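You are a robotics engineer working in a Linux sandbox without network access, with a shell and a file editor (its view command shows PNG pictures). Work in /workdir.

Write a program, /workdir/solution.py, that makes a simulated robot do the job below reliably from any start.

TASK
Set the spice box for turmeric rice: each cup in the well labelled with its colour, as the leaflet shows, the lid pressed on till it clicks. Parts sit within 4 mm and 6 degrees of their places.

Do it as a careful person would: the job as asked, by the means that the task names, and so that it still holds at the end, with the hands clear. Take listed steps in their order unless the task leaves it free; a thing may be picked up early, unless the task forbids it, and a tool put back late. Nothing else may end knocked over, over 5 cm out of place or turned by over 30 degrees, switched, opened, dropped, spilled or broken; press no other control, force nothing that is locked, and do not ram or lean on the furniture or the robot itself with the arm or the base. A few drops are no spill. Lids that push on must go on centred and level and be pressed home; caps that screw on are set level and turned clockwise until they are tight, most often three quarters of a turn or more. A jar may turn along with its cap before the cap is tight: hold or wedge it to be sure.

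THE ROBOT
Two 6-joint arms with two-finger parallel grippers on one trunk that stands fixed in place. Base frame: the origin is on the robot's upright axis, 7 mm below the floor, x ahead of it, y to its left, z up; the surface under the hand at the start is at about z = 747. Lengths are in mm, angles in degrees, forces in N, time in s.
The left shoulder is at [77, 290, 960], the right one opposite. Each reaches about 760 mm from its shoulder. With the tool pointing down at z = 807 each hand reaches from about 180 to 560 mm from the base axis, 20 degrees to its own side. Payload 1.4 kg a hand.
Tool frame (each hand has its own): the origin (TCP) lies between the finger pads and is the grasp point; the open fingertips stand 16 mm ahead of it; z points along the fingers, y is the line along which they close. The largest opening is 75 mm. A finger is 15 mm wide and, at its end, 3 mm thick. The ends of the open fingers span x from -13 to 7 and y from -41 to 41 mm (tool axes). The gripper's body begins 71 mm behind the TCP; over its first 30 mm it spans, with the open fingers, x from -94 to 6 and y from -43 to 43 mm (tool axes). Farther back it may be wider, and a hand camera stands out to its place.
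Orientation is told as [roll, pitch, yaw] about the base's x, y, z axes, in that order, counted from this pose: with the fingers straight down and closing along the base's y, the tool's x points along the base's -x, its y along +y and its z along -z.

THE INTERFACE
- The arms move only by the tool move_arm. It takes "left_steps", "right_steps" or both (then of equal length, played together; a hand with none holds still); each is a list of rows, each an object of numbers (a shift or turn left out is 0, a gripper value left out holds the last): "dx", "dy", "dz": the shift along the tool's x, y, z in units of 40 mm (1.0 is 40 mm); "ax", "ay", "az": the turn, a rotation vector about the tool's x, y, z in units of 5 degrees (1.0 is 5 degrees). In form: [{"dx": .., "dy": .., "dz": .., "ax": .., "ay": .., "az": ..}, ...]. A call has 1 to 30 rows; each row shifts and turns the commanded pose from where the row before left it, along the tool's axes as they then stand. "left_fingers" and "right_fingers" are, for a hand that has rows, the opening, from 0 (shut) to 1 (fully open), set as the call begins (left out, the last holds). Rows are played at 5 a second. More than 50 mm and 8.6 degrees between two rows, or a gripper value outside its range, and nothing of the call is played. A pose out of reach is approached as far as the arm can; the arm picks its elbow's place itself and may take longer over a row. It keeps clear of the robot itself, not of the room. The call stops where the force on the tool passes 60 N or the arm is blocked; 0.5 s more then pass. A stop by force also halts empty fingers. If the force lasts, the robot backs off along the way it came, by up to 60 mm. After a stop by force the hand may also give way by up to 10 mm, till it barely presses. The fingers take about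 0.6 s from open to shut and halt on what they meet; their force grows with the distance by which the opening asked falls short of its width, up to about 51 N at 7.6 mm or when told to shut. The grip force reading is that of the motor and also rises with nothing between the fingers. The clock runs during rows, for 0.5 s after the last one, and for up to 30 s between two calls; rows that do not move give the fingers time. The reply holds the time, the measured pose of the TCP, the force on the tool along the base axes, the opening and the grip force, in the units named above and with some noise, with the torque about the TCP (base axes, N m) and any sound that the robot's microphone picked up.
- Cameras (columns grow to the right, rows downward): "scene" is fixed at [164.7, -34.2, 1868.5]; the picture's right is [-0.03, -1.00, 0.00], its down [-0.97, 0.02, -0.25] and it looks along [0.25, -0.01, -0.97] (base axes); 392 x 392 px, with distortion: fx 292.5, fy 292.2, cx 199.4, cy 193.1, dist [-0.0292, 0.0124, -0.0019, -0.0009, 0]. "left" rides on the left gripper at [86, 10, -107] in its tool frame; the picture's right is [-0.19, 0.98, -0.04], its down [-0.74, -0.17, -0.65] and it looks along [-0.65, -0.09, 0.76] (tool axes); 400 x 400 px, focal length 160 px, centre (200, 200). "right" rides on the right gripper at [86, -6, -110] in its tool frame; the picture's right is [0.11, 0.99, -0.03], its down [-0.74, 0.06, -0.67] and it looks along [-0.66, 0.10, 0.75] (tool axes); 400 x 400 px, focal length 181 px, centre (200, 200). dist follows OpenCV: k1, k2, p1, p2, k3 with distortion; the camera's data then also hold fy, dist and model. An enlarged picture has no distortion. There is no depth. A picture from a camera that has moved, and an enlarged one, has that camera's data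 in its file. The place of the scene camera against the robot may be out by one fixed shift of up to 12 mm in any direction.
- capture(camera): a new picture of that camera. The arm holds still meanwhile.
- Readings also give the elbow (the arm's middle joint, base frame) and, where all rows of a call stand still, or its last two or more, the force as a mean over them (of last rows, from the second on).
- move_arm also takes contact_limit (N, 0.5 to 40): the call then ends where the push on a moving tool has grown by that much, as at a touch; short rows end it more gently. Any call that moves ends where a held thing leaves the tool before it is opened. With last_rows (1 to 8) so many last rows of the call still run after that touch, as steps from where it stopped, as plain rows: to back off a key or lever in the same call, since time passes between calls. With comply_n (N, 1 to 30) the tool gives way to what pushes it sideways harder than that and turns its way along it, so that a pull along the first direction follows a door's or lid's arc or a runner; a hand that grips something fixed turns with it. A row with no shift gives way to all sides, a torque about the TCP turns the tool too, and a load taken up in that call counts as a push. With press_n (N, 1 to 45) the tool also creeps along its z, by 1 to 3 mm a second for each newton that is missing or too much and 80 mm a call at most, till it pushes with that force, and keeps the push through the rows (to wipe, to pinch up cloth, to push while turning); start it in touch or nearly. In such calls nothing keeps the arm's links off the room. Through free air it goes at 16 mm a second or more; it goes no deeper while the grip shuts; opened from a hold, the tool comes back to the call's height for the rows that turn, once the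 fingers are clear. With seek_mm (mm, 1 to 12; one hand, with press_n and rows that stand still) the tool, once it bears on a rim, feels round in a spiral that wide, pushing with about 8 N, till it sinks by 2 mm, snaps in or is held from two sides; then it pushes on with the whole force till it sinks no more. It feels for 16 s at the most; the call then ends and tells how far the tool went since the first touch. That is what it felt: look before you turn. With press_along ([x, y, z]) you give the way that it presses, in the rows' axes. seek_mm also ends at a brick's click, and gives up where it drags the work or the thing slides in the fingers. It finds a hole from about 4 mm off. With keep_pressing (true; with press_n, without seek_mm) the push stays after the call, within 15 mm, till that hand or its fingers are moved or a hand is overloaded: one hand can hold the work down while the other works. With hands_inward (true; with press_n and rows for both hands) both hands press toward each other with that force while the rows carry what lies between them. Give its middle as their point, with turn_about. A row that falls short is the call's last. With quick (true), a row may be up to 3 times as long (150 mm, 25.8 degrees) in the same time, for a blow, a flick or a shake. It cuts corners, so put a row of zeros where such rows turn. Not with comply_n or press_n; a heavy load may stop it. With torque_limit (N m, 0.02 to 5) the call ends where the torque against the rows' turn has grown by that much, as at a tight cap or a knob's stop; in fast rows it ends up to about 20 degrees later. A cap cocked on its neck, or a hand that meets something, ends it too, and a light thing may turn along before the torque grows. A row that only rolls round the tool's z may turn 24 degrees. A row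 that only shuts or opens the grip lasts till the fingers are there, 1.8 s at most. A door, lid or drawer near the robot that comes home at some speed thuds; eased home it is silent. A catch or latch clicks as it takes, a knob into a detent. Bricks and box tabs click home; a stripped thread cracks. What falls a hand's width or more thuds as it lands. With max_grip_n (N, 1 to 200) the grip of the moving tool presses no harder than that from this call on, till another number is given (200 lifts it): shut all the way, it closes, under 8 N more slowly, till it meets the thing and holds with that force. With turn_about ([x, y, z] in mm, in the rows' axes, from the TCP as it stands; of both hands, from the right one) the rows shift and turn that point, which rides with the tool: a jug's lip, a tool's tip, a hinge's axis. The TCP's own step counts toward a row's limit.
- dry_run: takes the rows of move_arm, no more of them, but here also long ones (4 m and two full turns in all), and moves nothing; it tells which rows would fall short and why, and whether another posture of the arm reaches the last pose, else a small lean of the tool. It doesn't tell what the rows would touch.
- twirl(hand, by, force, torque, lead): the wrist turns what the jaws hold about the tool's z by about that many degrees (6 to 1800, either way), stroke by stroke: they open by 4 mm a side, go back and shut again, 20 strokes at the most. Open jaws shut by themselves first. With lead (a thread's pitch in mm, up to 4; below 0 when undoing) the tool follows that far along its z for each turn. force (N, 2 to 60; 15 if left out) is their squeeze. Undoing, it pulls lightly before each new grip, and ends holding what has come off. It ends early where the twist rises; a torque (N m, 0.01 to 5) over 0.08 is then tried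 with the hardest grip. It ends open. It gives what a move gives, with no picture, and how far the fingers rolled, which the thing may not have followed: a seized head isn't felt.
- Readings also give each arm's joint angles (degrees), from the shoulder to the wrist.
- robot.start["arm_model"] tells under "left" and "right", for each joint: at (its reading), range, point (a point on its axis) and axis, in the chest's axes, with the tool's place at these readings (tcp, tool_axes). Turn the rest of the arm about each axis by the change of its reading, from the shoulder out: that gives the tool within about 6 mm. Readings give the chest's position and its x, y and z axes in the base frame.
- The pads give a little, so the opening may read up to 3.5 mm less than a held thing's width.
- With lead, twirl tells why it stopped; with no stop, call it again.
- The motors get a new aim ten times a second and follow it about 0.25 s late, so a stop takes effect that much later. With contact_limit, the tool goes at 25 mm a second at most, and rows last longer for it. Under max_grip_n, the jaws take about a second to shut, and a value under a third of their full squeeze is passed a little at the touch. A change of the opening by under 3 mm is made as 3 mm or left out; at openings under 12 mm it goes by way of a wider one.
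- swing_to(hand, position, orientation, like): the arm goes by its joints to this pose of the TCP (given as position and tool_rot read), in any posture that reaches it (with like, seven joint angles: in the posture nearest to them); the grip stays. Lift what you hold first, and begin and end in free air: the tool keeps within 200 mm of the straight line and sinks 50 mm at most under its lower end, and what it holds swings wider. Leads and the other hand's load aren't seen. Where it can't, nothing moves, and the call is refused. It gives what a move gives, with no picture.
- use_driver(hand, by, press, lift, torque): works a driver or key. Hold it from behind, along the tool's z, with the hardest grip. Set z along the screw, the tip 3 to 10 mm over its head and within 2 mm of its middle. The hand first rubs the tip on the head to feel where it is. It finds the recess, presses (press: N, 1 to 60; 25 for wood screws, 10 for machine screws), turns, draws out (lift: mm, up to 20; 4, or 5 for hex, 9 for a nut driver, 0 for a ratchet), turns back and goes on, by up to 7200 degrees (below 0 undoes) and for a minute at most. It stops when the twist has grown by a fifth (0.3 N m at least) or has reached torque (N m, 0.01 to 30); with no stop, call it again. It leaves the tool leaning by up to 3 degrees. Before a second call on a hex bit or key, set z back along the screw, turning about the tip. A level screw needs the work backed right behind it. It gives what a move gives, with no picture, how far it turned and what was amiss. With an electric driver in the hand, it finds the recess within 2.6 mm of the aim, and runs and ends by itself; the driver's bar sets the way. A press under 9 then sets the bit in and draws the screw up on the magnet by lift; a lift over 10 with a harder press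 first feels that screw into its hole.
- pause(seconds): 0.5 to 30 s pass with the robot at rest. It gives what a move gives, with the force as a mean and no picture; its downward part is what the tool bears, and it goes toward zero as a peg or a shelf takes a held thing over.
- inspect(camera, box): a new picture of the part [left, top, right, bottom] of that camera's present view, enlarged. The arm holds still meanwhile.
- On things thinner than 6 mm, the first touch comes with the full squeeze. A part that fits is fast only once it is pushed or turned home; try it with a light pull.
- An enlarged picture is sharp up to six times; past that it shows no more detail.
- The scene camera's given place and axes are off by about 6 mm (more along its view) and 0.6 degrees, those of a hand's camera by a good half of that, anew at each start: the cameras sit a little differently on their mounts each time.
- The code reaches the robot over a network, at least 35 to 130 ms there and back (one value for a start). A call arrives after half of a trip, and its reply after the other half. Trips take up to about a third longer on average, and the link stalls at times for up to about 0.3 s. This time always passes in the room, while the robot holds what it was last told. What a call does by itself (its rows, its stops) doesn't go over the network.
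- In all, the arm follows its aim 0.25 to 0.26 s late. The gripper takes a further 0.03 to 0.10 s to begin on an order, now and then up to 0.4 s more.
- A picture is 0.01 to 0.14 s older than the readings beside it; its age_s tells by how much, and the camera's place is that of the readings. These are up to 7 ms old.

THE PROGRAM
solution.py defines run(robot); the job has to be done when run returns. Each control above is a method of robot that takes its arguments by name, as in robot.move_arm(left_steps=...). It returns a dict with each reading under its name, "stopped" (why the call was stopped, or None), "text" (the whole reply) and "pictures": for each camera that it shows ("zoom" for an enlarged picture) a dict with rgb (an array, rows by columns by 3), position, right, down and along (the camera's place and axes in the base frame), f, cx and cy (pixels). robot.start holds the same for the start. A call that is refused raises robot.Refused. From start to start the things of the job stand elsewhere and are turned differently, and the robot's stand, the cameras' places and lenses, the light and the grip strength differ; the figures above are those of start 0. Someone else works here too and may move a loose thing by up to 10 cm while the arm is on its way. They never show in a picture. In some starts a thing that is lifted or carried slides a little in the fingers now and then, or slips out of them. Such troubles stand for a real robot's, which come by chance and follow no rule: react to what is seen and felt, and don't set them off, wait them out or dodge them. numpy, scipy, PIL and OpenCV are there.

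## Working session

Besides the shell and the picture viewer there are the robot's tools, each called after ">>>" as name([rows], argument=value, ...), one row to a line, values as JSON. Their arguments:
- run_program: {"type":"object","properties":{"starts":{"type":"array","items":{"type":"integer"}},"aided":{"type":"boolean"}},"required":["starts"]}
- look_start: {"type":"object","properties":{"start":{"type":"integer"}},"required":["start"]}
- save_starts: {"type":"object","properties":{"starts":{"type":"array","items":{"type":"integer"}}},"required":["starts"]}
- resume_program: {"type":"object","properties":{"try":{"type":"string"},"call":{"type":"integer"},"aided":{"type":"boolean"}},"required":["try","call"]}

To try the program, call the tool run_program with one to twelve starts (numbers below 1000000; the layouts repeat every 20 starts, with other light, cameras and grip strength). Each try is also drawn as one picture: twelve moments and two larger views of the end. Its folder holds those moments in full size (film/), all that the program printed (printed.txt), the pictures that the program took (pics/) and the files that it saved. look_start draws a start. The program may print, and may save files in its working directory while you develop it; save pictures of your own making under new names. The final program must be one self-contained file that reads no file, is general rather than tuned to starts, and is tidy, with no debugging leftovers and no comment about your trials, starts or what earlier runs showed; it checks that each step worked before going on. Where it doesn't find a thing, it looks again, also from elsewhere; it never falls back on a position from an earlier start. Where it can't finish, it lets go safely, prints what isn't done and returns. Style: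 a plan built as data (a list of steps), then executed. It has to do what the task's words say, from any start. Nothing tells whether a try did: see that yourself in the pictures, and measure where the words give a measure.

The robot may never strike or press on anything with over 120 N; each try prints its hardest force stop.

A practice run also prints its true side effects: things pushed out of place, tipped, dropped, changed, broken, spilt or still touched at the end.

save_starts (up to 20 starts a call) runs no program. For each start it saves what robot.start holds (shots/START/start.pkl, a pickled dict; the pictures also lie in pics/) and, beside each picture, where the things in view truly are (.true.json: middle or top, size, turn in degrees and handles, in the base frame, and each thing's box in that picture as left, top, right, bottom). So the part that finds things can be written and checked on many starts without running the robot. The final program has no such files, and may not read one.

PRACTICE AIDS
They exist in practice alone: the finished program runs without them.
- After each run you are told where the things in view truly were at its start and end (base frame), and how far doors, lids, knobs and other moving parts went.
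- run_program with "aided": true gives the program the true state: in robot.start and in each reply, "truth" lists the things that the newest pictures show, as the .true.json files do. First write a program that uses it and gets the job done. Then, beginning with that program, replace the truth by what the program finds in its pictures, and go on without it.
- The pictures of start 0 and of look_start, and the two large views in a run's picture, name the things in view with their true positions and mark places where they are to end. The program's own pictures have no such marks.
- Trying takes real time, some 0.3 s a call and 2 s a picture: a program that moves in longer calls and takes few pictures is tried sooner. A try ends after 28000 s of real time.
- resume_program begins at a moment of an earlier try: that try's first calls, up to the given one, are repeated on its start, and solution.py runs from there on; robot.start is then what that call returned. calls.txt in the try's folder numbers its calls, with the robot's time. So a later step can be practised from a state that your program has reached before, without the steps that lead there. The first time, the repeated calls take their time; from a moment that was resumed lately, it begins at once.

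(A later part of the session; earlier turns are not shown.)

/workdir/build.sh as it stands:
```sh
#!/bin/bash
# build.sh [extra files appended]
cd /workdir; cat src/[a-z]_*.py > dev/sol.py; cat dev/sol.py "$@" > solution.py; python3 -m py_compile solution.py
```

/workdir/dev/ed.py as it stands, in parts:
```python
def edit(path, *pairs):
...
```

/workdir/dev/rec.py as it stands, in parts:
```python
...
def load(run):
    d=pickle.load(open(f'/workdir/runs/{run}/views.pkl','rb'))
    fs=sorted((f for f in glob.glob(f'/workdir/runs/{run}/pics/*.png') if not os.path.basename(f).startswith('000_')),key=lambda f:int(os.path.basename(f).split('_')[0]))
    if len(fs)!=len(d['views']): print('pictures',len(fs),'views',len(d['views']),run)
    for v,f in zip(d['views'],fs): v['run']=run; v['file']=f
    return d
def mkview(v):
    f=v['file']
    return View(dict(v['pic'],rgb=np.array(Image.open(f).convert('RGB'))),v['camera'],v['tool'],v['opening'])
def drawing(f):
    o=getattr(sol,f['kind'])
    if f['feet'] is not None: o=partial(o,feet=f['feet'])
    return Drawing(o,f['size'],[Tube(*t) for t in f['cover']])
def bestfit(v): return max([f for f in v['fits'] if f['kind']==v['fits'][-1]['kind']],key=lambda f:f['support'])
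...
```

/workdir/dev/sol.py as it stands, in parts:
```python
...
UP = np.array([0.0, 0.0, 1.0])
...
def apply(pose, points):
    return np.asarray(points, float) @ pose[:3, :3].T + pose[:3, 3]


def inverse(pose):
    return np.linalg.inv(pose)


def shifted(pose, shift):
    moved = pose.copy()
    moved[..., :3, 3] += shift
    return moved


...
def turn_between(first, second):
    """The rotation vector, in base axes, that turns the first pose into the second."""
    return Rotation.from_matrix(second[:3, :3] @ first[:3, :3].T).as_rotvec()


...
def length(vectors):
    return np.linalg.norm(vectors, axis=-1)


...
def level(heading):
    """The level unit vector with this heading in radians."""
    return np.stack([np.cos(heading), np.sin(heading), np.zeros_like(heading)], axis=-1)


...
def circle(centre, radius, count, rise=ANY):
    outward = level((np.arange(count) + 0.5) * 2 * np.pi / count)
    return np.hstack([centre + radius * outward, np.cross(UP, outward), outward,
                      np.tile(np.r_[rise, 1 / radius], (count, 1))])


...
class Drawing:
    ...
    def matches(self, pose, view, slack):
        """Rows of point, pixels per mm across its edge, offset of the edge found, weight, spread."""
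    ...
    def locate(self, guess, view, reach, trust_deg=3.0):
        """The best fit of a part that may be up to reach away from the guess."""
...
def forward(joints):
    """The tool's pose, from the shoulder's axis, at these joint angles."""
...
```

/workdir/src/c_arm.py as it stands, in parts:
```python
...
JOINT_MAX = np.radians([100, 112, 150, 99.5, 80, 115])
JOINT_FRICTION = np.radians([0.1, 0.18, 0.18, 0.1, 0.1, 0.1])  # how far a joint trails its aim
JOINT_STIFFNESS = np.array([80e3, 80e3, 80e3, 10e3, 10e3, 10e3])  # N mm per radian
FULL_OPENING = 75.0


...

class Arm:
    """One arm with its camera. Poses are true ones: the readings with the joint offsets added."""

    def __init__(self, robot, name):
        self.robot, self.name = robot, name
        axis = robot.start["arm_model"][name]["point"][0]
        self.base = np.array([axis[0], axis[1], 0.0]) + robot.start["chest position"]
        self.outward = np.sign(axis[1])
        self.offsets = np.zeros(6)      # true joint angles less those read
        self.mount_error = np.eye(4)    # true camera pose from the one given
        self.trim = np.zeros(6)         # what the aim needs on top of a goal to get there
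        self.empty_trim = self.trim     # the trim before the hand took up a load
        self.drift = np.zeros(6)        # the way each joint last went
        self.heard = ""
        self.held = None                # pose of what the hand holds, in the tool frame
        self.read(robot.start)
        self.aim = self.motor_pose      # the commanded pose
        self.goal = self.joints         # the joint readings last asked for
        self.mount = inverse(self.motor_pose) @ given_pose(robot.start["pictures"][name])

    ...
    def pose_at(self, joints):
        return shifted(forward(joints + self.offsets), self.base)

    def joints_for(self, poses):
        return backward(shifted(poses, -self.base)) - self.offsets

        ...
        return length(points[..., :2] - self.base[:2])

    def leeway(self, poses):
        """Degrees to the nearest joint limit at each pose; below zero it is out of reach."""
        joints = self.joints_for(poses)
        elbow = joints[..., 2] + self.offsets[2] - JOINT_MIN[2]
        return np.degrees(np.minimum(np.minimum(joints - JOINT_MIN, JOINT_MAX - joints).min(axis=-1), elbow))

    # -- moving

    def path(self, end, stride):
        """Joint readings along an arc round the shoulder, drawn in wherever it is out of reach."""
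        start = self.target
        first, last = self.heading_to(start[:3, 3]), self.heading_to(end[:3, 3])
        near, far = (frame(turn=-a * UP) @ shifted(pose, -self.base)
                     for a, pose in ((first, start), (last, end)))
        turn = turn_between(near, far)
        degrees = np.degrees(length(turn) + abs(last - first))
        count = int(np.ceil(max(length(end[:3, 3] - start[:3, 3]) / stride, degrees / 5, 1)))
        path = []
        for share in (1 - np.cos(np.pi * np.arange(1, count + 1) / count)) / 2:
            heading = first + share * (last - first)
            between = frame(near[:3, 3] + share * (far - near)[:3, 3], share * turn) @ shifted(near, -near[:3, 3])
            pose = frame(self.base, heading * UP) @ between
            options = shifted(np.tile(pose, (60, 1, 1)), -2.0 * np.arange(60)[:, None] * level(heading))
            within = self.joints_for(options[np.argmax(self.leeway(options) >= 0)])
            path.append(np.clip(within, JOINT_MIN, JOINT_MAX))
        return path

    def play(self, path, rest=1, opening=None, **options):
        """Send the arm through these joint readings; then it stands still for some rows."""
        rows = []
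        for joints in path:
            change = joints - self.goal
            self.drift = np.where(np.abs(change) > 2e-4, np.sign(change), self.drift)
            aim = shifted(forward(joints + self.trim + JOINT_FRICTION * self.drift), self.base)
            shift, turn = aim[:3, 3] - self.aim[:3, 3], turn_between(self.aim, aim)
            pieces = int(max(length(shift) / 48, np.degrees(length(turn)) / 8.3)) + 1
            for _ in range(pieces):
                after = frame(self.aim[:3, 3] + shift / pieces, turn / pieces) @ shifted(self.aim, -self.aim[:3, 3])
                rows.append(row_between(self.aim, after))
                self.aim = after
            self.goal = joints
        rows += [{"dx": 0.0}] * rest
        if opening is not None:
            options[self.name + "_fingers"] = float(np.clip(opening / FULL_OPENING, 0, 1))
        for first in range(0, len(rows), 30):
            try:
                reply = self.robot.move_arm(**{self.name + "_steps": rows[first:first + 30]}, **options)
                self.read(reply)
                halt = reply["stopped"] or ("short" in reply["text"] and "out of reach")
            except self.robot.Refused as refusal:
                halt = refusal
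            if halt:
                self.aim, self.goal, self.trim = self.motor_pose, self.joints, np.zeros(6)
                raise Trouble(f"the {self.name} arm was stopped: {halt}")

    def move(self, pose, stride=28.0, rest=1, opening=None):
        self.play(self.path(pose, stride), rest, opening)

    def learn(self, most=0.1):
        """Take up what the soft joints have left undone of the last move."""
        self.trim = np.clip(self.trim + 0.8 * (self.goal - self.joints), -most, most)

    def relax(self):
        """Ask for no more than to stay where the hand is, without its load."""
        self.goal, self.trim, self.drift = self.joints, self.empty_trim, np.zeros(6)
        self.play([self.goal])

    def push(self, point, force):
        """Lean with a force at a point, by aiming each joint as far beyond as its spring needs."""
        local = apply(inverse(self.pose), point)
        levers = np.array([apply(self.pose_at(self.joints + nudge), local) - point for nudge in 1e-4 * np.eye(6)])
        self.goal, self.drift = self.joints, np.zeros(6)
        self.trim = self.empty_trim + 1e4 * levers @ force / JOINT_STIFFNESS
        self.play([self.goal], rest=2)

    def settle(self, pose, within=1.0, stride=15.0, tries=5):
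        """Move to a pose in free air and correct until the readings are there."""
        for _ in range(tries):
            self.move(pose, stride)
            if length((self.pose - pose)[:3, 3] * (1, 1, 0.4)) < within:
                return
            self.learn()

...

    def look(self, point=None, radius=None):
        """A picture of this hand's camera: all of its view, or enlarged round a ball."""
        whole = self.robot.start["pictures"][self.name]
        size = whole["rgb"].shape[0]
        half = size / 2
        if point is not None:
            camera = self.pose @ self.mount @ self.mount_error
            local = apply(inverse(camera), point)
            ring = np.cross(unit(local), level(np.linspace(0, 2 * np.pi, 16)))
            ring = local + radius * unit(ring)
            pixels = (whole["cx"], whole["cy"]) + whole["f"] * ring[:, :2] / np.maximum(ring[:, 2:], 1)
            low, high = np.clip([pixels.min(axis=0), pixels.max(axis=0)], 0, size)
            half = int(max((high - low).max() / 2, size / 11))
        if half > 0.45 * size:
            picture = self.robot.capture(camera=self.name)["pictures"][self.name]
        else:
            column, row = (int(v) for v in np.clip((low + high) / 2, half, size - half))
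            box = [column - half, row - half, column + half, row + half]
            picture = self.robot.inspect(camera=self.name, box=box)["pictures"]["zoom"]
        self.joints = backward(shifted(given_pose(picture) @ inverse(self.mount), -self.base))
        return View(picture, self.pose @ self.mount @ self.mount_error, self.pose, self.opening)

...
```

```bash
cd /workdir && cat src/f_skills.py
```

```text
# ---------------------------------------------------------------- handling
# "see" stands for a function that finds a part near a guessed pose: see(arm, guess, reach).

CUP_SQUEEZE, KNOB_SQUEEZE = 25, 200
KNOB_OPENING = 55.0
LID_PUSHES = (6, 12, 18, 24, 30, 36, 42, 48)
LID_SEAT = (BOX_H - LIP_H) * UP


def take(scene, name, grip, heading, pose, see, height, width, opening, squeeze):
    """Pinch the top of a part of some height and width, lift it, and see how it hangs."""
    arm = grip.arm

    def above(mm):
        return pinching(apply(pose, (height - grip.bite) * UP) + mm * UP, heading, grip.tilt)

    scene.bring(arm, above(55), opening)
    pose = see(arm, pose, 16)
    for mm in (grip.bite + 8, 0):
        for _ in range(3):
            arm.settle(above(mm), 1.2, stride=8.0, tries=2)
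            pose = see(arm, pose, 5)
            miss = length((arm.pose - above(mm))[:3, 3])
            if not 2.2 < miss < 10:
                break
        if miss > 5:
            raise Trouble("the fingers did not get round the part")
    arm.shut(squeeze)
    if abs(arm.opening - width) > 4:
        arm.open_to(opening)
        raise Trouble("the fingers did not close on the part")
    scene.in_hand, arm.held = name, inverse(arm.pose) @ pose
    see_held(arm, see)
    arm.settle(shifted(arm.target, 45 * UP), 2.5, stride=10.0, tries=3)
    see_held(arm, see)


def see_held(arm, see):
    pose = see(arm, arm.pose @ arm.held, 7)
    arm.held = inverse(arm.pose) @ pose


def offset_from_seat(scene, arm, foot, see):
    """Where the held part's foot is seen from its seat in the box."""
    see_held(arm, see)
    scene.see_box(arm)
    return (arm.pose @ arm.held - scene.in_box(foot))[:3, 3]


def hover_over_seat(scene, arm, foot, heading, see, heights):
    """Bring the held part over its seat in the box, at falling heights."""
    scene.bring(arm, carrying(arm, scene.in_box(foot), heading, heights[0]))
    for reach, above in zip((16, 5, 5), heights):
        see_held(arm, see)
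        scene.see_box(arm, reach)
        arm.settle(carrying(arm, scene.in_box(foot), heading, above), 1.5, stride=8.0, tries=3)


def is_borne(arm):
    return (arm.pose - arm.target)[2, 3] > 5.5


def steer_in(scene, arm, foot, see, depth):
    """Steer the held part by eye into the mouth of a seat that is so deep."""
    for count in range(30):
        offset = offset_from_seat(scene, arm, foot, see)
        miss, over = length(offset[:2]), offset[2] - depth
        if over < -3 or (is_borne(arm) and miss < 0.4):
            return
        if length((arm.pose - arm.target)[:2, 3]) > 9 or (over < 1 and miss > 3):
            arm.move(shifted(arm.pose, 5 * UP))
            continue
        if is_borne(arm):
            down = 0.0
        elif miss < 0.6 + 0.04 * count or over < 1:
            down = 3.5
        else:
            down = max(over - 2.5, 0.0)
        arm.move(shifted(arm.target, -np.r_[0.8 * offset[:2], down]))
    raise Trouble("the part did not go into its seat")


def lower_till_borne(arm, expected):
    arm.move(shifted(arm.pose, -(expected + 3) * UP), stride=4.0)
    for _ in range(8):
        if is_borne(arm):
            return
        arm.move(shifted(arm.target, -3 * UP))
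    raise Trouble("nothing bore the part")


def let_go(arm, gap):
    arm.relax()
    arm.open_to(arm.opening + 2 * gap)
    arm.held = None
    arm.move(shifted(arm.target, 26 * UP), stride=4.0, rest=0)
    arm.move(shifted(arm.target, 45 * UP), stride=15.0)


# -- cups

def cup_seer(scene, spice):
    def see(arm, guess, reach):
        cover = scene.obstacles(but=spice)[1:]
        if scene.over_box(guess[:3, 3]):
            cover.append(Tube(scene.box, -1e3, BOX_R * scene.size, 0.0, DECK_H * scene.size - 0.5))
        return scene.see_cup(arm, guess, reach, cover)
    return see


def take_cup(scene, spice):
    """Lift a cup by the grip that gets it to its well most easily."""
    cup = scene.loose[spice]
    here = cup_grips(scene, spice, cup)
    options = [(*shared_grip(here, there), onward) for _, there, onward in stations(scene, spice)]
    cost, grip, onward = min(options, key=lambda option: option[0] + option[2])
    if cost + onward == np.inf:
        raise Trouble("there is no way to bring the cup to its well")
    take(scene, spice, grip, here[grip].heading, cup, cup_seer(scene, spice), CUP_H * scene.size,
         2 * CUP_R * scene.size, cup_opening(scene, cup), CUP_SQUEEZE)


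def set_down(scene, spice, spot, heading):
    arm = scene.holder
    scene.bring(arm, carrying(arm, spot, heading, 25))
    see_held(arm, cup_seer(scene, spice))
    arm.settle(carrying(arm, spot, heading, 12), 2.5, stride=8.0, tries=2)
    lower_till_borne(arm, 12)
    scene.loose[spice] = frame((arm.pose @ arm.held)[:3, 3])
    let_go(arm, WIDE_GAP)


def seat_cup(scene, spice, heading):
    arm, well, see = scene.holder, scene.well_of[spice], cup_seer(scene, spice)
    rim, depth = (BOX_H - FLOOR_H) * scene.size, (DECK_H - FLOOR_H) * scene.size
    hover_over_seat(scene, arm, well, heading, see, (rim + 18, rim + 6, depth + 6))
    steer_in(scene, arm, well, see, depth)
    lower_till_borne(arm, (arm.pose @ arm.held - scene.in_box(well))[2, 3])
    if offset_from_seat(scene, arm, well, see)[2] > 0.4 * depth:
        raise Trouble("the cup did not go down into its well")
    let_go(arm, NARROW_GAP + 0.5)
    if not is_seated(scene, arm, spice):
        raise Trouble("the cup does not sit right in its well")


def is_seated(scene, arm, spice):
    """Look at a cup that seems to be in its well, and book it as seated or as loose."""
    well = scene.seated[spice] = scene.well_of[spice]
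    scene.loose[spice] = scene.in_box(well)
    try:
        scene.see_box(arm, 12)
    finally:
        del scene.seated[spice]
    cup = scene.loose[spice] = cup_seer(scene, spice)(arm, scene.in_box(well), 4)
    foot = apply(inverse(scene.box) @ cup, CUP_H * scene.size * UP) / scene.size - CUP_H * UP
    if length(foot - well) < 3.5 and lean_of(inverse(scene.box) @ cup) < 5:
        scene.seated[spice] = foot
        del scene.loose[spice]
    return spice in scene.seated


def draw_box_nearer(scene):
    """Slide the box toward the arms if a well is out of their reach."""
    worst = worst_well(scene, np.zeros(3))
    if worst < WORST_WELL_COST:
        return
    cost, arm, hook, shift = plan_pull(scene)
    if cost >= worst:
        return
    seen_at = scene.box[:3, 3]
    scene.bring(arm, shifted(hook, 60 * UP), HOOK_OPENING)
    for reach, above in ((16, 28), (5, 0)):
        scene.see_box(arm, reach)
        arm.settle(shifted(hook, scene.box[:3, 3] - seen_at + above * UP), 1.5, stride=8.0, tries=3)
    slide_box(scene, arm, shift)


def slide_box(scene, arm, shift):
    hook, way, start = arm.target, unit(shift), scene.box[:3, 3]
    arm.empty_trim = arm.trim
    try:
        for _ in range(int(length(shift) / 3) + 20):
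            if (scene.box[:3, 3] - start) @ way > length(shift) - 3:
                break
            arm.move(shifted(hook, ((arm.pose - hook)[:3, 3] @ way + 6) * way), rest=0)
            arm.learn(most=0.35)
            scene.see_box(arm, 14)
    finally:
        arm.relax()
    arm.move(shifted(arm.target, -3 * way))
    arm.rise_to(scene.safe_z, stride=8.0)


def place_cup(scene, spice):
    """Bring a cup into its well, by way of a free spot where one grip can't do it."""
    if scene.holder is None and length((scene.loose[spice] - scene.in_box(scene.well_of[spice]))[:3, 3]) < 8:
        if is_seated(scene, scene.look_down_on_box(), spice):
            return
    for _ in range(4):
        if scene.holder is None:
            draw_box_nearer(scene)
            take_cup(scene, spice)
        arm, tubes = scene.holder, scene.obstacles(but=spice)
        options = [(stance_to_put(arm, seat, cup_opening(scene, seat), tubes), min(onward, 100), seat)
                   for seat, _, onward in stations(scene, spice)]
        stance, _, seat = min(options, key=lambda option: option[0].cost + option[1])
        if stance.cost == np.inf:
            raise Trouble("there is nowhere to put the cup")
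        if scene.over_box(seat[:3, 3]):
            return seat_cup(scene, spice, stance.heading)
        set_down(scene, spice, seat, stance.heading)
    raise Trouble("no grip on the cup reaches its well")


def check_cups(scene):
    """See that no cup has been unseated by the work on the others, and put right any that has."""
    if not scene.loose:
        arm = scene.look_down_on_box()
        for spice in SPICES:
            is_seated(scene, arm, spice)
    for spice in sorted(scene.loose, key=lambda spice: spice != scene.in_hand):
        place_cup(scene, spice)


# -- the lid

def take_lid(scene):
    height, tubes = KNOB_H * scene.size, scene.obstacles(but="lid")
    here, there = (grips_at(scene, apply(pose, height * UP), KNOB_BITES, KNOB_OPENING,
                            tubes + lid_tubes(pose, scene.size)[:1])
                   for pose in (scene.lid, scene.in_box(LID_SEAT)))
    _, grip = shared_grip(here, there)
    if grip is None:
        raise Trouble("there is no way to bring the lid to the box")
    take(scene, "lid", grip, here[grip].heading, scene.lid, scene.see_lid, height,
         2 * KNOB_R * scene.size, KNOB_OPENING, KNOB_SQUEEZE)


def press_home(scene, arm):
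    """Press the lid straight down by its knob, harder and harder, to one step beyond its click."""
    arm.heard = ""
    try:
        for newtons in LID_PUSHES:
            clicked = "snap" in arm.heard or "click" in arm.heard
            arm.push(apply(arm.pose @ arm.held, (KNOB_H - 8) * scene.size * UP), -newtons * UP)
            if clicked or length(offset_from_seat(scene, arm, LID_SEAT, scene.see_lid)[:2]) > 3:
                break
    finally:
        scene.clicked = "snap" in arm.heard or "click" in arm.heard
        arm.relax()


def lid_is_home(scene):
    arm = scene.look_down_on_box()
    scene.lid = scene.see_lid(arm, scene.lid, 12)
    scene.see_box(arm, 12)
    lid = inverse(scene.in_box(LID_SEAT)) @ scene.lid
    return length(lid[:2, 3]) < 3 and abs(lid[2, 3]) < 6 and lean_of(lid) < 4


def fit_lid(scene):
    if not scene.clicked:
        if scene.holder is None:
            take_lid(scene)
        arm, lip, seat = scene.holder, LIP_H * scene.size, scene.in_box(LID_SEAT)
        tubes = scene.obstacles(but="lid") + lid_tubes(seat, scene.size)[:1]
        stance = stance_to_put(arm, seat, KNOB_OPENING, tubes)
        hover_over_seat(scene, arm, LID_SEAT, stance.heading, scene.see_lid, (lip + 25, lip + 14, lip + 6))
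        steer_in(scene, arm, LID_SEAT, scene.see_lid, lip)
        press_home(scene, arm)
        if not scene.clicked:
            raise Trouble("the lid did not click")
    if scene.holder is not None:
        scene.lid = scene.in_box(LID_SEAT)
        scene.safe_z = scene.lid[2, 3] + KNOB_H * scene.size + 45
        let_go(scene.holder, 2 * WIDE_GAP)
    if not lid_is_home(scene):
        scene.clicked = False
        raise Trouble("the lid does not sit right")


def withdraw(scene):
    for arm in scene.arms:
        arm.park(scene.safe_z)
```

```bash
cd /workdir && ./build.sh && cat dev/ed.py dev/L dev/sumry.py dev/t11.py && ls runs | tail -20 && grep -c slide_box runs/01[34]*/log.txt; nproc
```

```text
def edit(path, *pairs):
    s=open('/workdir/'+path).read()
    for old,new in zip(pairs[::2],pairs[1::2]):
        if isinstance(old,tuple):
            a=s.index(old[0]); b=s.index(old[1],a+1) if old[1] else len(s)
            s=s[:a]+new+s[b:]
        else:
            assert s.count(old)==1,(s.count(old),old)
            s=s.replace(old,new)
    open('/workdir/'+path,'w').write(s)
#!/bin/bash
awk -v a=$2 -v b=$3 '{n=substr($1,2)+0} n>=a&&n<=b' /workdir/runs/$1/log.txt | grep -v -E "${4:-NOTHING}" | sed 's/   */ /g' | cut -c1-${5:-130}
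import sys,re,glob
for d in sys.argv[1:]:
  for f in sorted(glob.glob(f'/workdir/runs/{d}*/log.txt')):
    L=open(f).read().split('\n');out=[];n=0;last=None
    for l in L:
        if 'calibrate' in l: out.append('cal '+' '.join(re.search(r'dia (\S+) \(true \[?(\S+?)[,)].*misfit (\S+)',l).groups()))
        elif 'best_assignment' in l: out.append(re.search(r'lead (\S+?)\'',l).group(0)[:-1])
        elif 'RING_BAD' in l: out.append('RING_BAD')
        elif '>> take ' in l: m=re.search(r'\((\w)\w+, (\d+)\S+, (\S+)\)',l);out.append('\n   take%s%s/%.0f'%(m[1].upper(),m[2],float(m[3])*57.3) if 0 else '%s%s/%.0f'%(m[1].upper(),m[2],float(m[3])*57.3))
        elif '>> set_down' in l: out.append('down')
        elif '>> slide_box' in l: out.append('SLIDE')
        elif '>> steer_in' in l: n=0
        elif 'offset_from_seat [' in l: n+=1
        elif 'steer_in done' in l: out.append('in%d;'%n)
        elif '  push (' in l: last=re.search(r'-(\d+)\.\]\)\)',l)[1]
        elif 'press_home done' in l: out.append('push'+last)
        elif 'REPLY' in l and 'snap' not in l: out.append('{'+l.replace('   REPLY move_arm','')[:90]+'}')
        elif '!!' in l:
            k=l.split()[0]
            if not any(o.startswith('!!'+k) for o in out[-1:]): out.append('!!'+k+' '.join(l.split()[2:])[:90])
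        elif 'END' in l or 'Error' in l: out.append(l)
    print(f.split('/')[-2],' '.join(out))
from rec import *
run,a,b=sys.argv[1],int(sys.argv[2]),int(sys.argv[3])
for p in pickle.load(open(f'/workdir/runs/{run}/views.pkl','rb'))['plays']:
    if a<=p['n']<=b:
        def rz(j): P=forward(j); return np.array([length(P[:2,3]),P[2,3],np.degrees(j[1:4].sum())])
        print(p['n'],'goal',rz(p['goal']),'aim',rz(p['aim'])-rz(p['goal']),'at',rz(p['joints'])-rz(p['goal']),'J aim',np.degrees(p['aim'][1:4]),'at',np.degrees(p['joints'][1:4]),p['force'])
009_start1
010_start2
010_start3
011_start2
011_start3
012_start5
013_start16
013_start5
013_start6
013_start9
014_start10
014_start11
014_start12
014_start13
014_start17
014_start4
014_start7
014_start8
015_start11
015_start8
runs/013_start16/log.txt:0
runs/013_start5/log.txt:0
runs/013_start6/log.txt:0
runs/013_start9/log.txt:0
runs/014_start10/log.txt:0
runs/014_start11/log.txt:0
runs/014_start12/log.txt:0
runs/014_start13/log.txt:0
runs/014_start17/log.txt:0
runs/014_start4/log.txt:0
runs/014_start7/log.txt:0
runs/014_start8/log.txt:14
2
```

```bash
cd /workdir && grep -n "slide_box\|plan_pull" runs/014_start8/log.txt | head -5; python3 - <<'E'
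import json,glob
for s in range(20):
    f=glob.glob(f'/workdir/shots/{s}/pics/*scene*.true.json')[0]
    t=json.load(open(f)); t=t['things'] if isinstance(t,dict) else t
    d={x['name']:x for x in t}
    print(s,[ (k[-3:],[round(v) for v in d[k]['centre'][:2]]) for k in d if 'cup' not in k])
E
```

```text
64:[72]    plan_pull (3.17, left, [571.4  59.9 783. ], [-54.31  25.49  -0.  ])
69:[79] >> slide_box . left [-54.31  25.49  -0.  ]
111:[160]    slide_box done None
136:[190]    plan_pull (2.97, left, [551.8  63.4 774.8], [-40.55  19.52  -0.  ])
142:[199] >> slide_box . left [-40.55  19.52  -0.  ]
0 [('box', [470, 100]), ('lid', [512, 390]), ('kin', [453, -525])]
1 [('box', [456, 39]), ('lid', [560, 361]), ('kin', [433, -545])]
2 [('box', [435, 93]), ('lid', [488, 387]), ('kin', [537, -446])]
3 [('box', [470, 71]), ('lid', [569, 380]), ('kin', [490, -523])]
4 [('box', [416, 198]), ('lid', [382, 533]), ('kin', [631, -369]), ('let', [770, 252])]
5 [('box', [466, 34]), ('lid', [561, 341]), ('kin', [424, -537])]
6 [('box', [537, 84]), ('lid', [478, 439]), ('kin', [551, -511])]
7 [('box', [498, 128]), ('lid', [674, 389]), ('kin', [497, -500])]
8 [('box', [625, 33]), ('lid', [598, 344]), ('kin', [456, -531])]
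9 [('box', [514, 54]), ('lid', [595, 390]), ('kin', [514, -554])]
10 [('box', [542, -22]), ('lid', [576, 233]), ('kin', [391, -568])]
11 [('box', [445, 179]), ('lid', [414, 534]), ('kin', [606, -373])]
12 [('box', [445, 211]), ('lid', [523, 515]), ('kin', [488, -384])]
13 [('box', [580, 77]), ('lid', [498, 384]), ('kin', [488, -486])]
14 [('box', [518, 99]), ('lid', [390, 417]), ('kin', [580, -481])]
15 [('box', [549, 51]), ('lid', [590, 329]), ('kin', [432, -551])]
16 [('box', [537, 84]), ('lid', [491, 465]), ('kin', [521, -496])]
17 [('box', [443, 38]), ('lid', [406, 377]), ('kin', [544, -534])]
18 [('box', [562, 14]), ('lid', [634, 289]), ('kin', [410, -499])]
19 [('box', [541, -41]), ('lid', [609, 269]), ('kin', [363, -610])]
```

```bash
cd /workdir && dev/L 014_start8 72 162 NOTHING 120 | awk 'NR<8 || NR%3==0'; cd dev && python3 - <<'E'
from rec import *
np.set_printoptions(suppress=True,precision=1,linewidth=200)
for k,p in enumerate(pickle.load(open('/workdir/runs/014_start8/views.pkl','rb'))['plays']):
    if 78<=p['n']<=160 and k%3==0:
        print(p['n'],'lag',(forward(p['goal'])-forward(p['joints']))[:3,3],'trim',np.degrees(p['trim']),'aim',np.degrees(p['aim']),'at',np.degrees(p['joints']),p['force'])
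E
```

```text
[72] spice_tint (array([-0.03, 0.04, -0.13], dtype=float32), 'cup sup 0.38/189 at [822.7 16.1 731.3] lean 3.6')
[72] best_assignment (array([6, 5, 0, 1, 4, 3, 2]), 'lead 0.50', array([0.18, 0.12, 0.09, 0.15, 0.35, 0.13, 0.25]))
[72] find_cups turm [ 1. -2. -5.] urad [ 1. -2. -5.] must [ 2. -2. -5.] curr [ 2. -3. -5.] chil [ 2. -2. -5.] cumi [ 2. 
[72] >> place_cup .
[72] plan_pull (3.17, left, [571.4 59.9 783. ], [-54.31 25.49 -0. ])
[76] see_box box sup 0.92/747 at [625.4 31.3 736.7] lean 0.1
[77] settle left err [-1.04 -0.56 -1.27] rot [ 0.01 0.3 -0.03]
[79] settle left err [ 0.22 -1.08 1.3 ] rot [-0.16 0.15 0.03]
[83] see_box box sup 0.92/401 at [625.4 31.3 737.4] lean 0.1
[89] see_box box sup 0.92/399 at [624.6 30.8 736.3] lean 0.3
[95] see_box box sup 0.93/403 at [623.4 30.7 736.2] lean 0.4
[101] see_box box sup 0.92/406 at [622.1 31.5 735.1] lean 0.7
[107] see_box box sup 0.92/406 at [620.9 31.1 734.4] lean 0.9
[113] see_box box sup 0.93/402 at [620.4 31.4 734.2] lean 0.9
[119] see_box box sup 0.93/404 at [618.2 32.3 733.2] lean 1.2
[125] TRUTH spice box [623.0, 33.0, 766.0] tilt 0 yaw -119.0
[129] see_box box sup 0.92/406 at [616.7 32.2 732. ] lean 1.3
[133] see_box box sup 0.92/411 at [613.2 34.1 732.4] lean 1.3
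[139] see_box box sup 0.91/417 at [611.7 34.7 730.6] lean 1.5
[145] see_box box sup 0.93/416 at [610.4 34.9 729.6] lean 1.7
[151] see_box box sup 0.91/415 at [609.4 36.2 728.3] lean 1.9
[157] see_box box sup 0.92/411 at [609.5 35.5 728.4] lean 1.9
80 lag [-2.   1.5  1.4] trim [0. 0. 0. 0. 0. 0.] aim [-25.7  63.1  39.4  53.1  -0.2  -1.8] at [-25.6  64.   38.1  53.4  -0.5  -1.8] [ 8.  -4.3 -0.2]
86 lag [-3.3  1.6 -1.9] trim [ 0.  -0.5  0.2 -0.   0.1  0.2] aim [-25.7  57.   50.7  47.7  -0.1  -1.6] at [-25.7  57.5  50.3  47.   -0.2  -1.8] [-10.    4.6   1.4]
92 lag [-5.   2.7 -2.4] trim [-0.1 -0.5  0.7  2.2 -0.2  0.5] aim [-25.8  56.2  52.7  49.2  -0.4  -1.3] at [-25.7  56.6  52.   45.5  -0.1  -2. ] [ 2.5 -1.3 -0.5]
98 lag [-4.7  2.  -4.1] trim [ 0.1  0.   0.7  5.1 -0.8  0.9] aim [-25.6  56.1  53.9  51.5  -1.1  -0.9] at [-25.7  56.1  52.6  46.   -0.2  -1.7] [-1.9  1.6 -0.4]
104 lag [-5.3  2.6 -3.1] trim [ 0.2  0.4  1.4  7.2 -1.2  1. ] aim [-25.6  56.   55.4  53.2  -1.4  -0.8] at [-25.7  55.5  54.1  44.5  -0.2  -1.9] [-3.8  1.6 -0.5]
110 lag [-5.1  2.2 -3.2] trim [ 0.   0.9  1.4 10.3 -1.2  1.4] aim [-25.7  56.3  55.8  56.1  -1.4  -0.4] at [-25.6  55.5  53.8  45.1  -0.5  -1.7] [2.4 0.2 0.3]
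116 lag [-5.3  2.5 -3.5] trim [-0.   1.   2.4 12.1 -1.   1.5] aim [-25.8  56.2  57.1  57.8  -1.2  -0.3] at [-25.6  55.2  54.4  44.6  -0.4  -1.6] [12.  -5.7  0.8]
122 lag [-5.5  2.6 -4.1] trim [-0.1  1.6  2.7 14.5 -0.8  1.2] aim [-25.9  56.6  58.1  59.9  -1.   -0.6] at [-25.7  54.8  55.1  44.5  -0.4  -1.5] [13.4 -5.6  1.9]
128 lag [-4.8  2.5 -3.4] trim [-0.1  1.9  3.6 16.5 -0.6  0.7] aim [-25.9  56.7  59.3  61.7  -0.9  -1. ] at [-25.6  54.5  55.8  44.1  -0.5  -1.5] [ 8.1 -4.3  1.6]
134 lag [-5.2  2.9 -4.9] trim [-0.1  2.6  4.1 17.8 -0.7  0.7] aim [-25.8  55.7  62.8  61.6  -0.9  -1.1] at [-25.7  53.1  58.1  43.2  -0.2  -1.7] [12.8 -5.7  4.1]
140 lag [-4.8  2.  -3.5] trim [-0.1  3.4  4.4 20.  -0.8  0.4] aim [-25.8  56.1  63.9  63.4  -1.   -1.3] at [-25.7  52.7  59.2  42.5  -0.2  -1.6] [10.2 -3.9  6.7]
146 lag [-4.6  2.4 -2.5] trim [ 0.   3.6  5.2 20.1 -1.   0.3] aim [-25.7  56.5  64.7  63.5  -1.2  -1.5] at [-25.7  52.4  60.1  41.7  -0.2  -1.6] [15.4 -7.2  7.1]
152 lag [-5.7  2.4 -2.5] trim [ 0.1  4.   5.  20.1 -1.2  0.2] aim [-25.7  56.2  65.4  63.   -1.4  -1.6] at [-25.6  52.3  60.2  41.6  -0.3  -1.6] [13.4 -5.4  6.5]
158 lag [-7.3  2.2 -5.5] trim [0. 0. 0. 0. 0. 0.] aim [-25.7  52.1  60.7  41.1  -0.4  -1.5] at [-25.6  51.9  60.3  40.   -0.1  -1.8] [ 1.2 -0.6  0.5]
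```

```bash
cd /workdir/dev && cp -r ../src ../src_bak_0104a && python3 - <<'E'
from ed import edit
edit('src/c_arm.py',
'JOINT_FRICTION = np.radians([0.1, 0.18, 0.18, 0.1, 0.1, 0.1])','JOINT_FRICTION = np.radians([0.1, 0.28, 0.28, 0.18, 0.15, 0.15])',
'FULL_OPENING = 75.0\n','TURN_WEIGHTS = np.array([1, 1, 1, 60, 60, 60])  # weighs mm of shift against radians of turn\nFULL_OPENING = 75.0\n',
'        self.empty_trim = self.trim     # the trim before the hand took up a load\n','        self.strain = np.zeros(6)       # what it needs on top of that to push\n',
('    # -- moving','    def path'),'''    def levers(self, point):
        """For each joint, how a radian of it shifts a point that rides with the tool, and turns it."""
        pose = self.pose
        nudged = [self.pose_at(self.joints + nudge) for nudge in 1e-4 * np.eye(6)]
        return 1e4 * np.array([np.r_[apply(after @ inverse(pose), point) - point, turn_between(pose, after)]
                               for after in nudged])

    def joint_step(self, joints, pose):
        """The change of these joint readings that leads to a pose.

        For a pose close by it is damped, so that no joints work against each other: with the arm
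        stretched, the hand would jerk when one of them sticks.
        """
        start = self.pose_at(joints)
        if not close_by(start, pose):
            return self.joints_for(pose) - joints
        levers = self.levers(self.pose[:3, 3]) * TURN_WEIGHTS
        error = np.r_[(pose - start)[:3, 3], turn_between(start, pose)] * TURN_WEIGHTS
        return np.linalg.solve(levers @ levers.T + np.diag((0.2 * length(levers)) ** 2), levers @ error)

    # -- moving

''',
'''        start = self.target
        first, last''','''        start = self.target
        if close_by(start, end):
            return [self.goal + self.joint_step(self.goal, end)]
        first, last''',
'''            change = joints - self.goal
            self.drift = np.where(np.abs(change) > 2e-4, np.sign(change), self.drift)
            aim = shifted(forward(joints + self.trim + JOINT_FRICTION * self.drift), self.base)
''','''            self.head_on(joints - self.goal)
            aim = shifted(forward(joints + self.trim + self.strain + JOINT_FRICTION * self.drift), self.base)
''',
'''    def play(self''','''    def head_on(self, change):
        self.drift = np.where(np.abs(change) > 3e-4, np.sign(change), self.drift)

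    def play(self''',
'''                self.aim, self.goal, self.trim = self.motor_pose, self.joints, np.zeros(6)
''','''                self.aim, self.goal = self.motor_pose, self.joints
                self.trim = self.strain = np.zeros(6)
''',
('    def learn','    def settle'),'''    def learn(self, most=0.1):
        """Take up what the soft joints have left undone of the last move."""
        change = 0.8 * self.joint_step(self.joints, self.target)
        self.head_on(change)
        self.trim = np.clip(self.trim + change, -most, most)

    def push(self, force, point=None):
        """Lean with a force at a point, by aiming each joint as far beyond as its spring needs."""
        self.goal, self.drift = self.goal + self.joint_step(self.goal, self.pose), np.zeros(6)
        self.strain = self.levers(self.pose[:3, 3] if point is None else point)[:, :3] @ force / JOINT_STIFFNESS
        self.play([self.goal], rest=2)

    def relax(self):
        """Ask for no more than to stay where the hand is."""
        self.push(np.zeros(3))

''',
'''        self.empty_trim = self.trim
''','',
('    def look(self','        if half > 0.45'),'''    def look(self, foot=None, radius=None, height=None):
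        """A picture of this hand's camera: all of its view, or enlarged round an upright cylinder."""
        whole = self.robot.start["pictures"][self.name]
        size = whole["rgb"].shape[0]
        half = size / 2
        if foot is not None:
            rims = np.vstack([circle(foot + z * UP, radius, 16)[:, :3] for z in (0, height)])
            rims = apply(inverse(self.pose @ self.mount @ self.mount_error), rims)
            pixels = (whole["cx"], whole["cy"]) + whole["f"] * rims[:, :2] / np.maximum(rims[:, 2:], 1)
            low, high = np.clip([pixels.min(axis=0), pixels.max(axis=0)], 0, size)
            half = int(max((high - low).max() / 2, size / 11))
''',
'''class Arm:''','''def close_by(first, second):
    return length((second - first)[:3, 3]) < 6 and np.degrees(length(turn_between(first, second))) < 2.5


class Arm:''')
E
grep -n "look(" ../src/*.py; cat t8.py; cat t9.py; cat rec.py
```

```text
../src/c_arm.py:235:    def look(self, foot=None, radius=None, height=None):
../src/d_scene.py:124:        view = arm.look()
../src/d_scene.py:129:        view = arm.look(top_middle - 15 * UP, 1.45 * BOX_R * self.size)
../src/d_scene.py:136:            hints = wooden_rounds(self.arms[0].look(), top, hollow=False)[:1]
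../src/d_scene.py:193:            view = arm.look(apply(self.box, DECK_H * UP), 1.15 * BOX_R * self.size)
../src/d_scene.py:213:                    view = arm.look(middle, 1.35 * LID_R * self.size)
../src/d_scene.py:232:        view = arm.look(rim - 10 * UP, 2.1 * CUP_R)
../src/d_scene.py:270:        view = arm.look(apply(self.box, DECK_H * UP), 1.05 * BOX_R * self.size + reach)
../src/d_scene.py:278:        view = arm.look(apply(guess, CUP_H / 2 * UP), 1.45 * CUP_R * self.size + reach)
../src/d_scene.py:285:        fit = Drawing(lid_outline, self.size).locate(guess, arm.look(), reach)
from rec import *
def wr(view, z, hollow):
    grid = table_grid(z, 4)
    hue, shown = hues_from_above(view, grid)
    def share(mask, inner, outer):
        return correlate(mask, ring_kernel(inner, outer, 4)[0])
    scores=[]
    for redder in (0.25,0.36,0.52):
        wood = np.clip(3*(hue[..., 0]/redder - 0.85), 0, 1) * shown
        table = (length(hue) < 0.55*redder) * shown
        for k in (0.85, 0.95, 1.05, 1.15):
            scores.append(share(wood, 85 * k, 103 * k) * share(table if hollow else shown&~table, 25 * k, 78 * k)* (1 - share(wood, 112 * k, 135 * k)))
    score=np.max(scores,axis=0)
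    P=peaks(score, grid, 0.12, 110, 3)
    return P,[score[(grid==p).all(-1)][0] for p in P]
for run in sys.argv[1:]:
    d=load(run);out=[]
    for v in d['views']:
        if ('wide_view' in v['who'] or v['who'][-2:]==['find_box','look']) and not v['fits'] and (v['n']<60 or v['n']%3==0 or len(out)<12):
            view=mkview(v)
            for name,h,hollow in (('spice box',50,False),('spice box lid',13,True)):
                c=np.array(d['truth'][name]['centre'])
                if hollow and c[2]-v['table_z']>50: c=np.array(next(w['truth'][name]['centre'] for w in d['views'] if w['truth'] and name in w['truth']))
                z=v['table_z']+h
                vis=view.shows(circle(np.r_[c[:2],z],95,40)[:,:3]).mean()
                if vis<.6: continue
                P,S=wr(view,z,hollow)
                out.append('%d%s v%.1f '%(v['n'],'L' if hollow else 'B',vis)+' '.join('%s%.2f'%('T' if length(p[:2]-c[:2])<60 else 'f',s) for p,s in zip(P,S)))
    print(run,' | '.join(out))
from rec import *
rng=np.random.default_rng(0)
def sups(D,pose,view):
    m=D.matches(pose,view,.35)
    if len(m)<20: return np.zeros(3)
    return np.array([((np.abs(m[:,6])<k*m[:,8])*np.minimum(2*m[:,7],1)).mean() for k in(.8,1.3,1.8)])
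T=[];F=[];Rr=[]
for run in sys.argv[1:]:
    d=load(run)
    vs=[v for v in d['views'] if 'see_box' in v['who'] and v['fits']]
    for v in vs[::3]:
        view=mkview(v);f0=bestfit(v);D=drawing(f0)
        T.append(sups(D,f0['pose'],view))
        g=shifted(f0['pose'],rng.uniform(25,100)*level(rng.uniform(0,7)))
        f=D.locate(g,view,16)
        if length((f.pose-f0['pose'])[:3,3])>3: F.append(sups(D,f.pose,view))
        g=f0['pose']@frame(turn=rng.uniform(.15,.5)*UP)
        f=D.fit(g,view,2.5)
        if length(turn_between(f.pose,f0['pose']))>.03: Rr.append(sups(D,f.pose,view))
for n,x in (('true',T),('shifted',F),('turned',Rr)): print(n,len(x));print(np.percentile(x,[0,5,50,95,100],axis=0).T)
import sys,glob,pickle,os
sys.path.insert(0,'/workdir/dev')
from sol import *
import sol
from PIL import Image, ImageDraw
np.set_printoptions(suppress=True,precision=2,linewidth=200)
def load(run):
    d=pickle.load(open(f'/workdir/runs/{run}/views.pkl','rb'))
    fs=sorted((f for f in glob.glob(f'/workdir/runs/{run}/pics/*.png') if not os.path.basename(f).startswith('000_')),key=lambda f:int(os.path.basename(f).split('_')[0]))
    if len(fs)!=len(d['views']): print('pictures',len(fs),'views',len(d['views']),run)
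    for v,f in zip(d['views'],fs): v['run']=run; v['file']=f
    return d
def mkview(v):
    f=v['file']
    return View(dict(v['pic'],rgb=np.array(Image.open(f).convert('RGB'))),v['camera'],v['tool'],v['opening'])
def drawing(f):
    o=getattr(sol,f['kind'])
    if f['feet'] is not None: o=partial(o,feet=f['feet'])
    return Drawing(o,f['size'],[Tube(*t) for t in f['cover']])
def bestfit(v): return max([f for f in v['fits'] if f['kind']==v['fits'][-1]['kind']],key=lambda f:f['support'])
def overlay(view,D=None,pose=None,text='',S=500):
    g=min(3.0,200/np.percentile(view.rgb,98))
    im=Image.fromarray(np.clip(view.rgb*g,0,255).astype(np.uint8)).resize((S,S),Image.BICUBIC);k=S/view.size;dr=ImageDraw.Draw(im)
    if D is not None:
        m=D.matches(pose,view,.35)
        for p,r in zip(view.project(m[:,:3])*k,m):
            ok=abs(r[6])<D.lenience*r[8] and r[7]>.25
            dr.rectangle([p[0]-.6,p[1]-.6,p[0]+.6,p[1]+.6],fill=(0,255,0) if ok else (255,0,255))
    dr.text((3,3),text,fill=(255,255,0));return im
def sheet(ims,n,out='/tmp/m.png'):
    S=ims[0].size[0];W=Image.new('RGB',(S*min(n,len(ims)),S*((len(ims)+n-1)//n)))
    for i,im in enumerate(ims): W.paste(im,((i%n)*S,(i//n)*S))
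    W.save(out)
if __name__=='__main__':
    ims=[];n=int(sys.argv[1]);S=int(sys.argv[2])
    for a in sys.argv[3:]:
        if 'start' in a: V={v['n']:v for v in load(a)['views']};continue
        v=V[int(a)];view=mkview(v)
        if v['fits']:
            f=bestfit(v);ims.append(overlay(view,drawing(f),f['pose'],'%s %s %.2f'%(v['run'],a,f['support']),S))
        else: ims.append(overlay(view,text=v['run']+' '+a,S=S))
    sheet(ims,n)
```

```bash
cd /workdir/dev && cat > t12.py <<'E'
from rec import *
rng=np.random.default_rng(0)
def sups(D,pose,view):
    m=D.matches(pose,view,.35)
    if len(m)<20: return np.zeros(4)
    return np.array([((np.abs(m[:,6])<np.maximum(1.3*m[:,8],k*length(m[:,3:6])))*np.minimum(2*m[:,7],1)).mean() for k in(0,.7,.9,1.2)])
T=[];F=[];low=[]
for run in sys.argv[1:]:
    d=load(run)
    vs=[v for v in d['views'] if 'see_box' in v['who'] and v['fits']]
    for k,v in enumerate(vs):
        f0=bestfit(v)
        t=v['truth'].get('spice box')
        if t is None or length(f0['pose'][:2,3]-t['centre'][:2])>8: continue
        if k%8 and f0['support']>.66: continue
        view=mkview(v);D=drawing(f0)
        T.append(sups(D,f0['pose'],view))
        if f0['support']<.64: low.append((run,v['n'],T[-1],f0['count']))
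        g=shifted(f0['pose'],rng.uniform(25,100)*level(rng.uniform(0,7)))
        f=D.locate(g,view,16)
        if length((f.pose-f0['pose'])[:3,3])>3: F.append(sups(D,f.pose,view))
for n,x in (('true',T),('shifted',F)): print(n,len(x));print(np.percentile(x,[0,5,50,95,100],axis=0).T)
for l in low[:25]: print(l)
E
time python3 t12.py $(ls ../runs | grep ^014)
```

```text
true 102
[[0.51 0.61 0.82 0.94 0.95]
 [0.53 0.66 0.84 0.94 0.96]
 [0.56 0.71 0.89 0.95 0.97]
 [0.63 0.8  0.93 0.97 0.99]]
shifted 101
[[0.26 0.29 0.39 0.57 0.68]
 [0.26 0.32 0.42 0.6  0.76]
 [0.29 0.35 0.47 0.64 0.81]
 [0.33 0.39 0.53 0.72 0.83]]
('014_start17', 624, array([0.63, 0.68, 0.72, 0.81]), 355)
('014_start17', 764, array([0.63, 0.69, 0.75, 0.85]), 370)
('014_start4', 388, array([0.63, 0.81, 0.9 , 0.94]), 326)
('014_start4', 412, array([0.66, 0.83, 0.89, 0.94]), 340)
('014_start8', 753, array([0.51, 0.53, 0.56, 0.63]), 428)
('014_start8', 1026, array([0.57, 0.67, 0.78, 0.9 ]), 390)
('014_start8', 1037, array([0.58, 0.7 , 0.8 , 0.88]), 386)
('014_start8', 1296, array([0.6 , 0.65, 0.7 , 0.79]), 319)
('014_start8', 1317, array([0.64, 0.67, 0.74, 0.81]), 311)
('014_start8', 1320, array([0.62, 0.66, 0.71, 0.8 ]), 312)
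('014_start8', 1343, array([0.59, 0.65, 0.71, 0.78]), 330)
('014_start8', 1366, array([0.63, 0.7 , 0.76, 0.83]), 326)
('014_start8', 1369, array([0.62, 0.66, 0.74, 0.82]), 320)
('014_start8', 1372, array([0.61, 0.65, 0.71, 0.79]), 315)
real	1m5.619s
user	1m0.685s
sys	0m1.430s
```

```bash
cd /workdir/dev && python3 rec.py 3 400 014_start8 753 1296 1372
```

```text
(no output)
```

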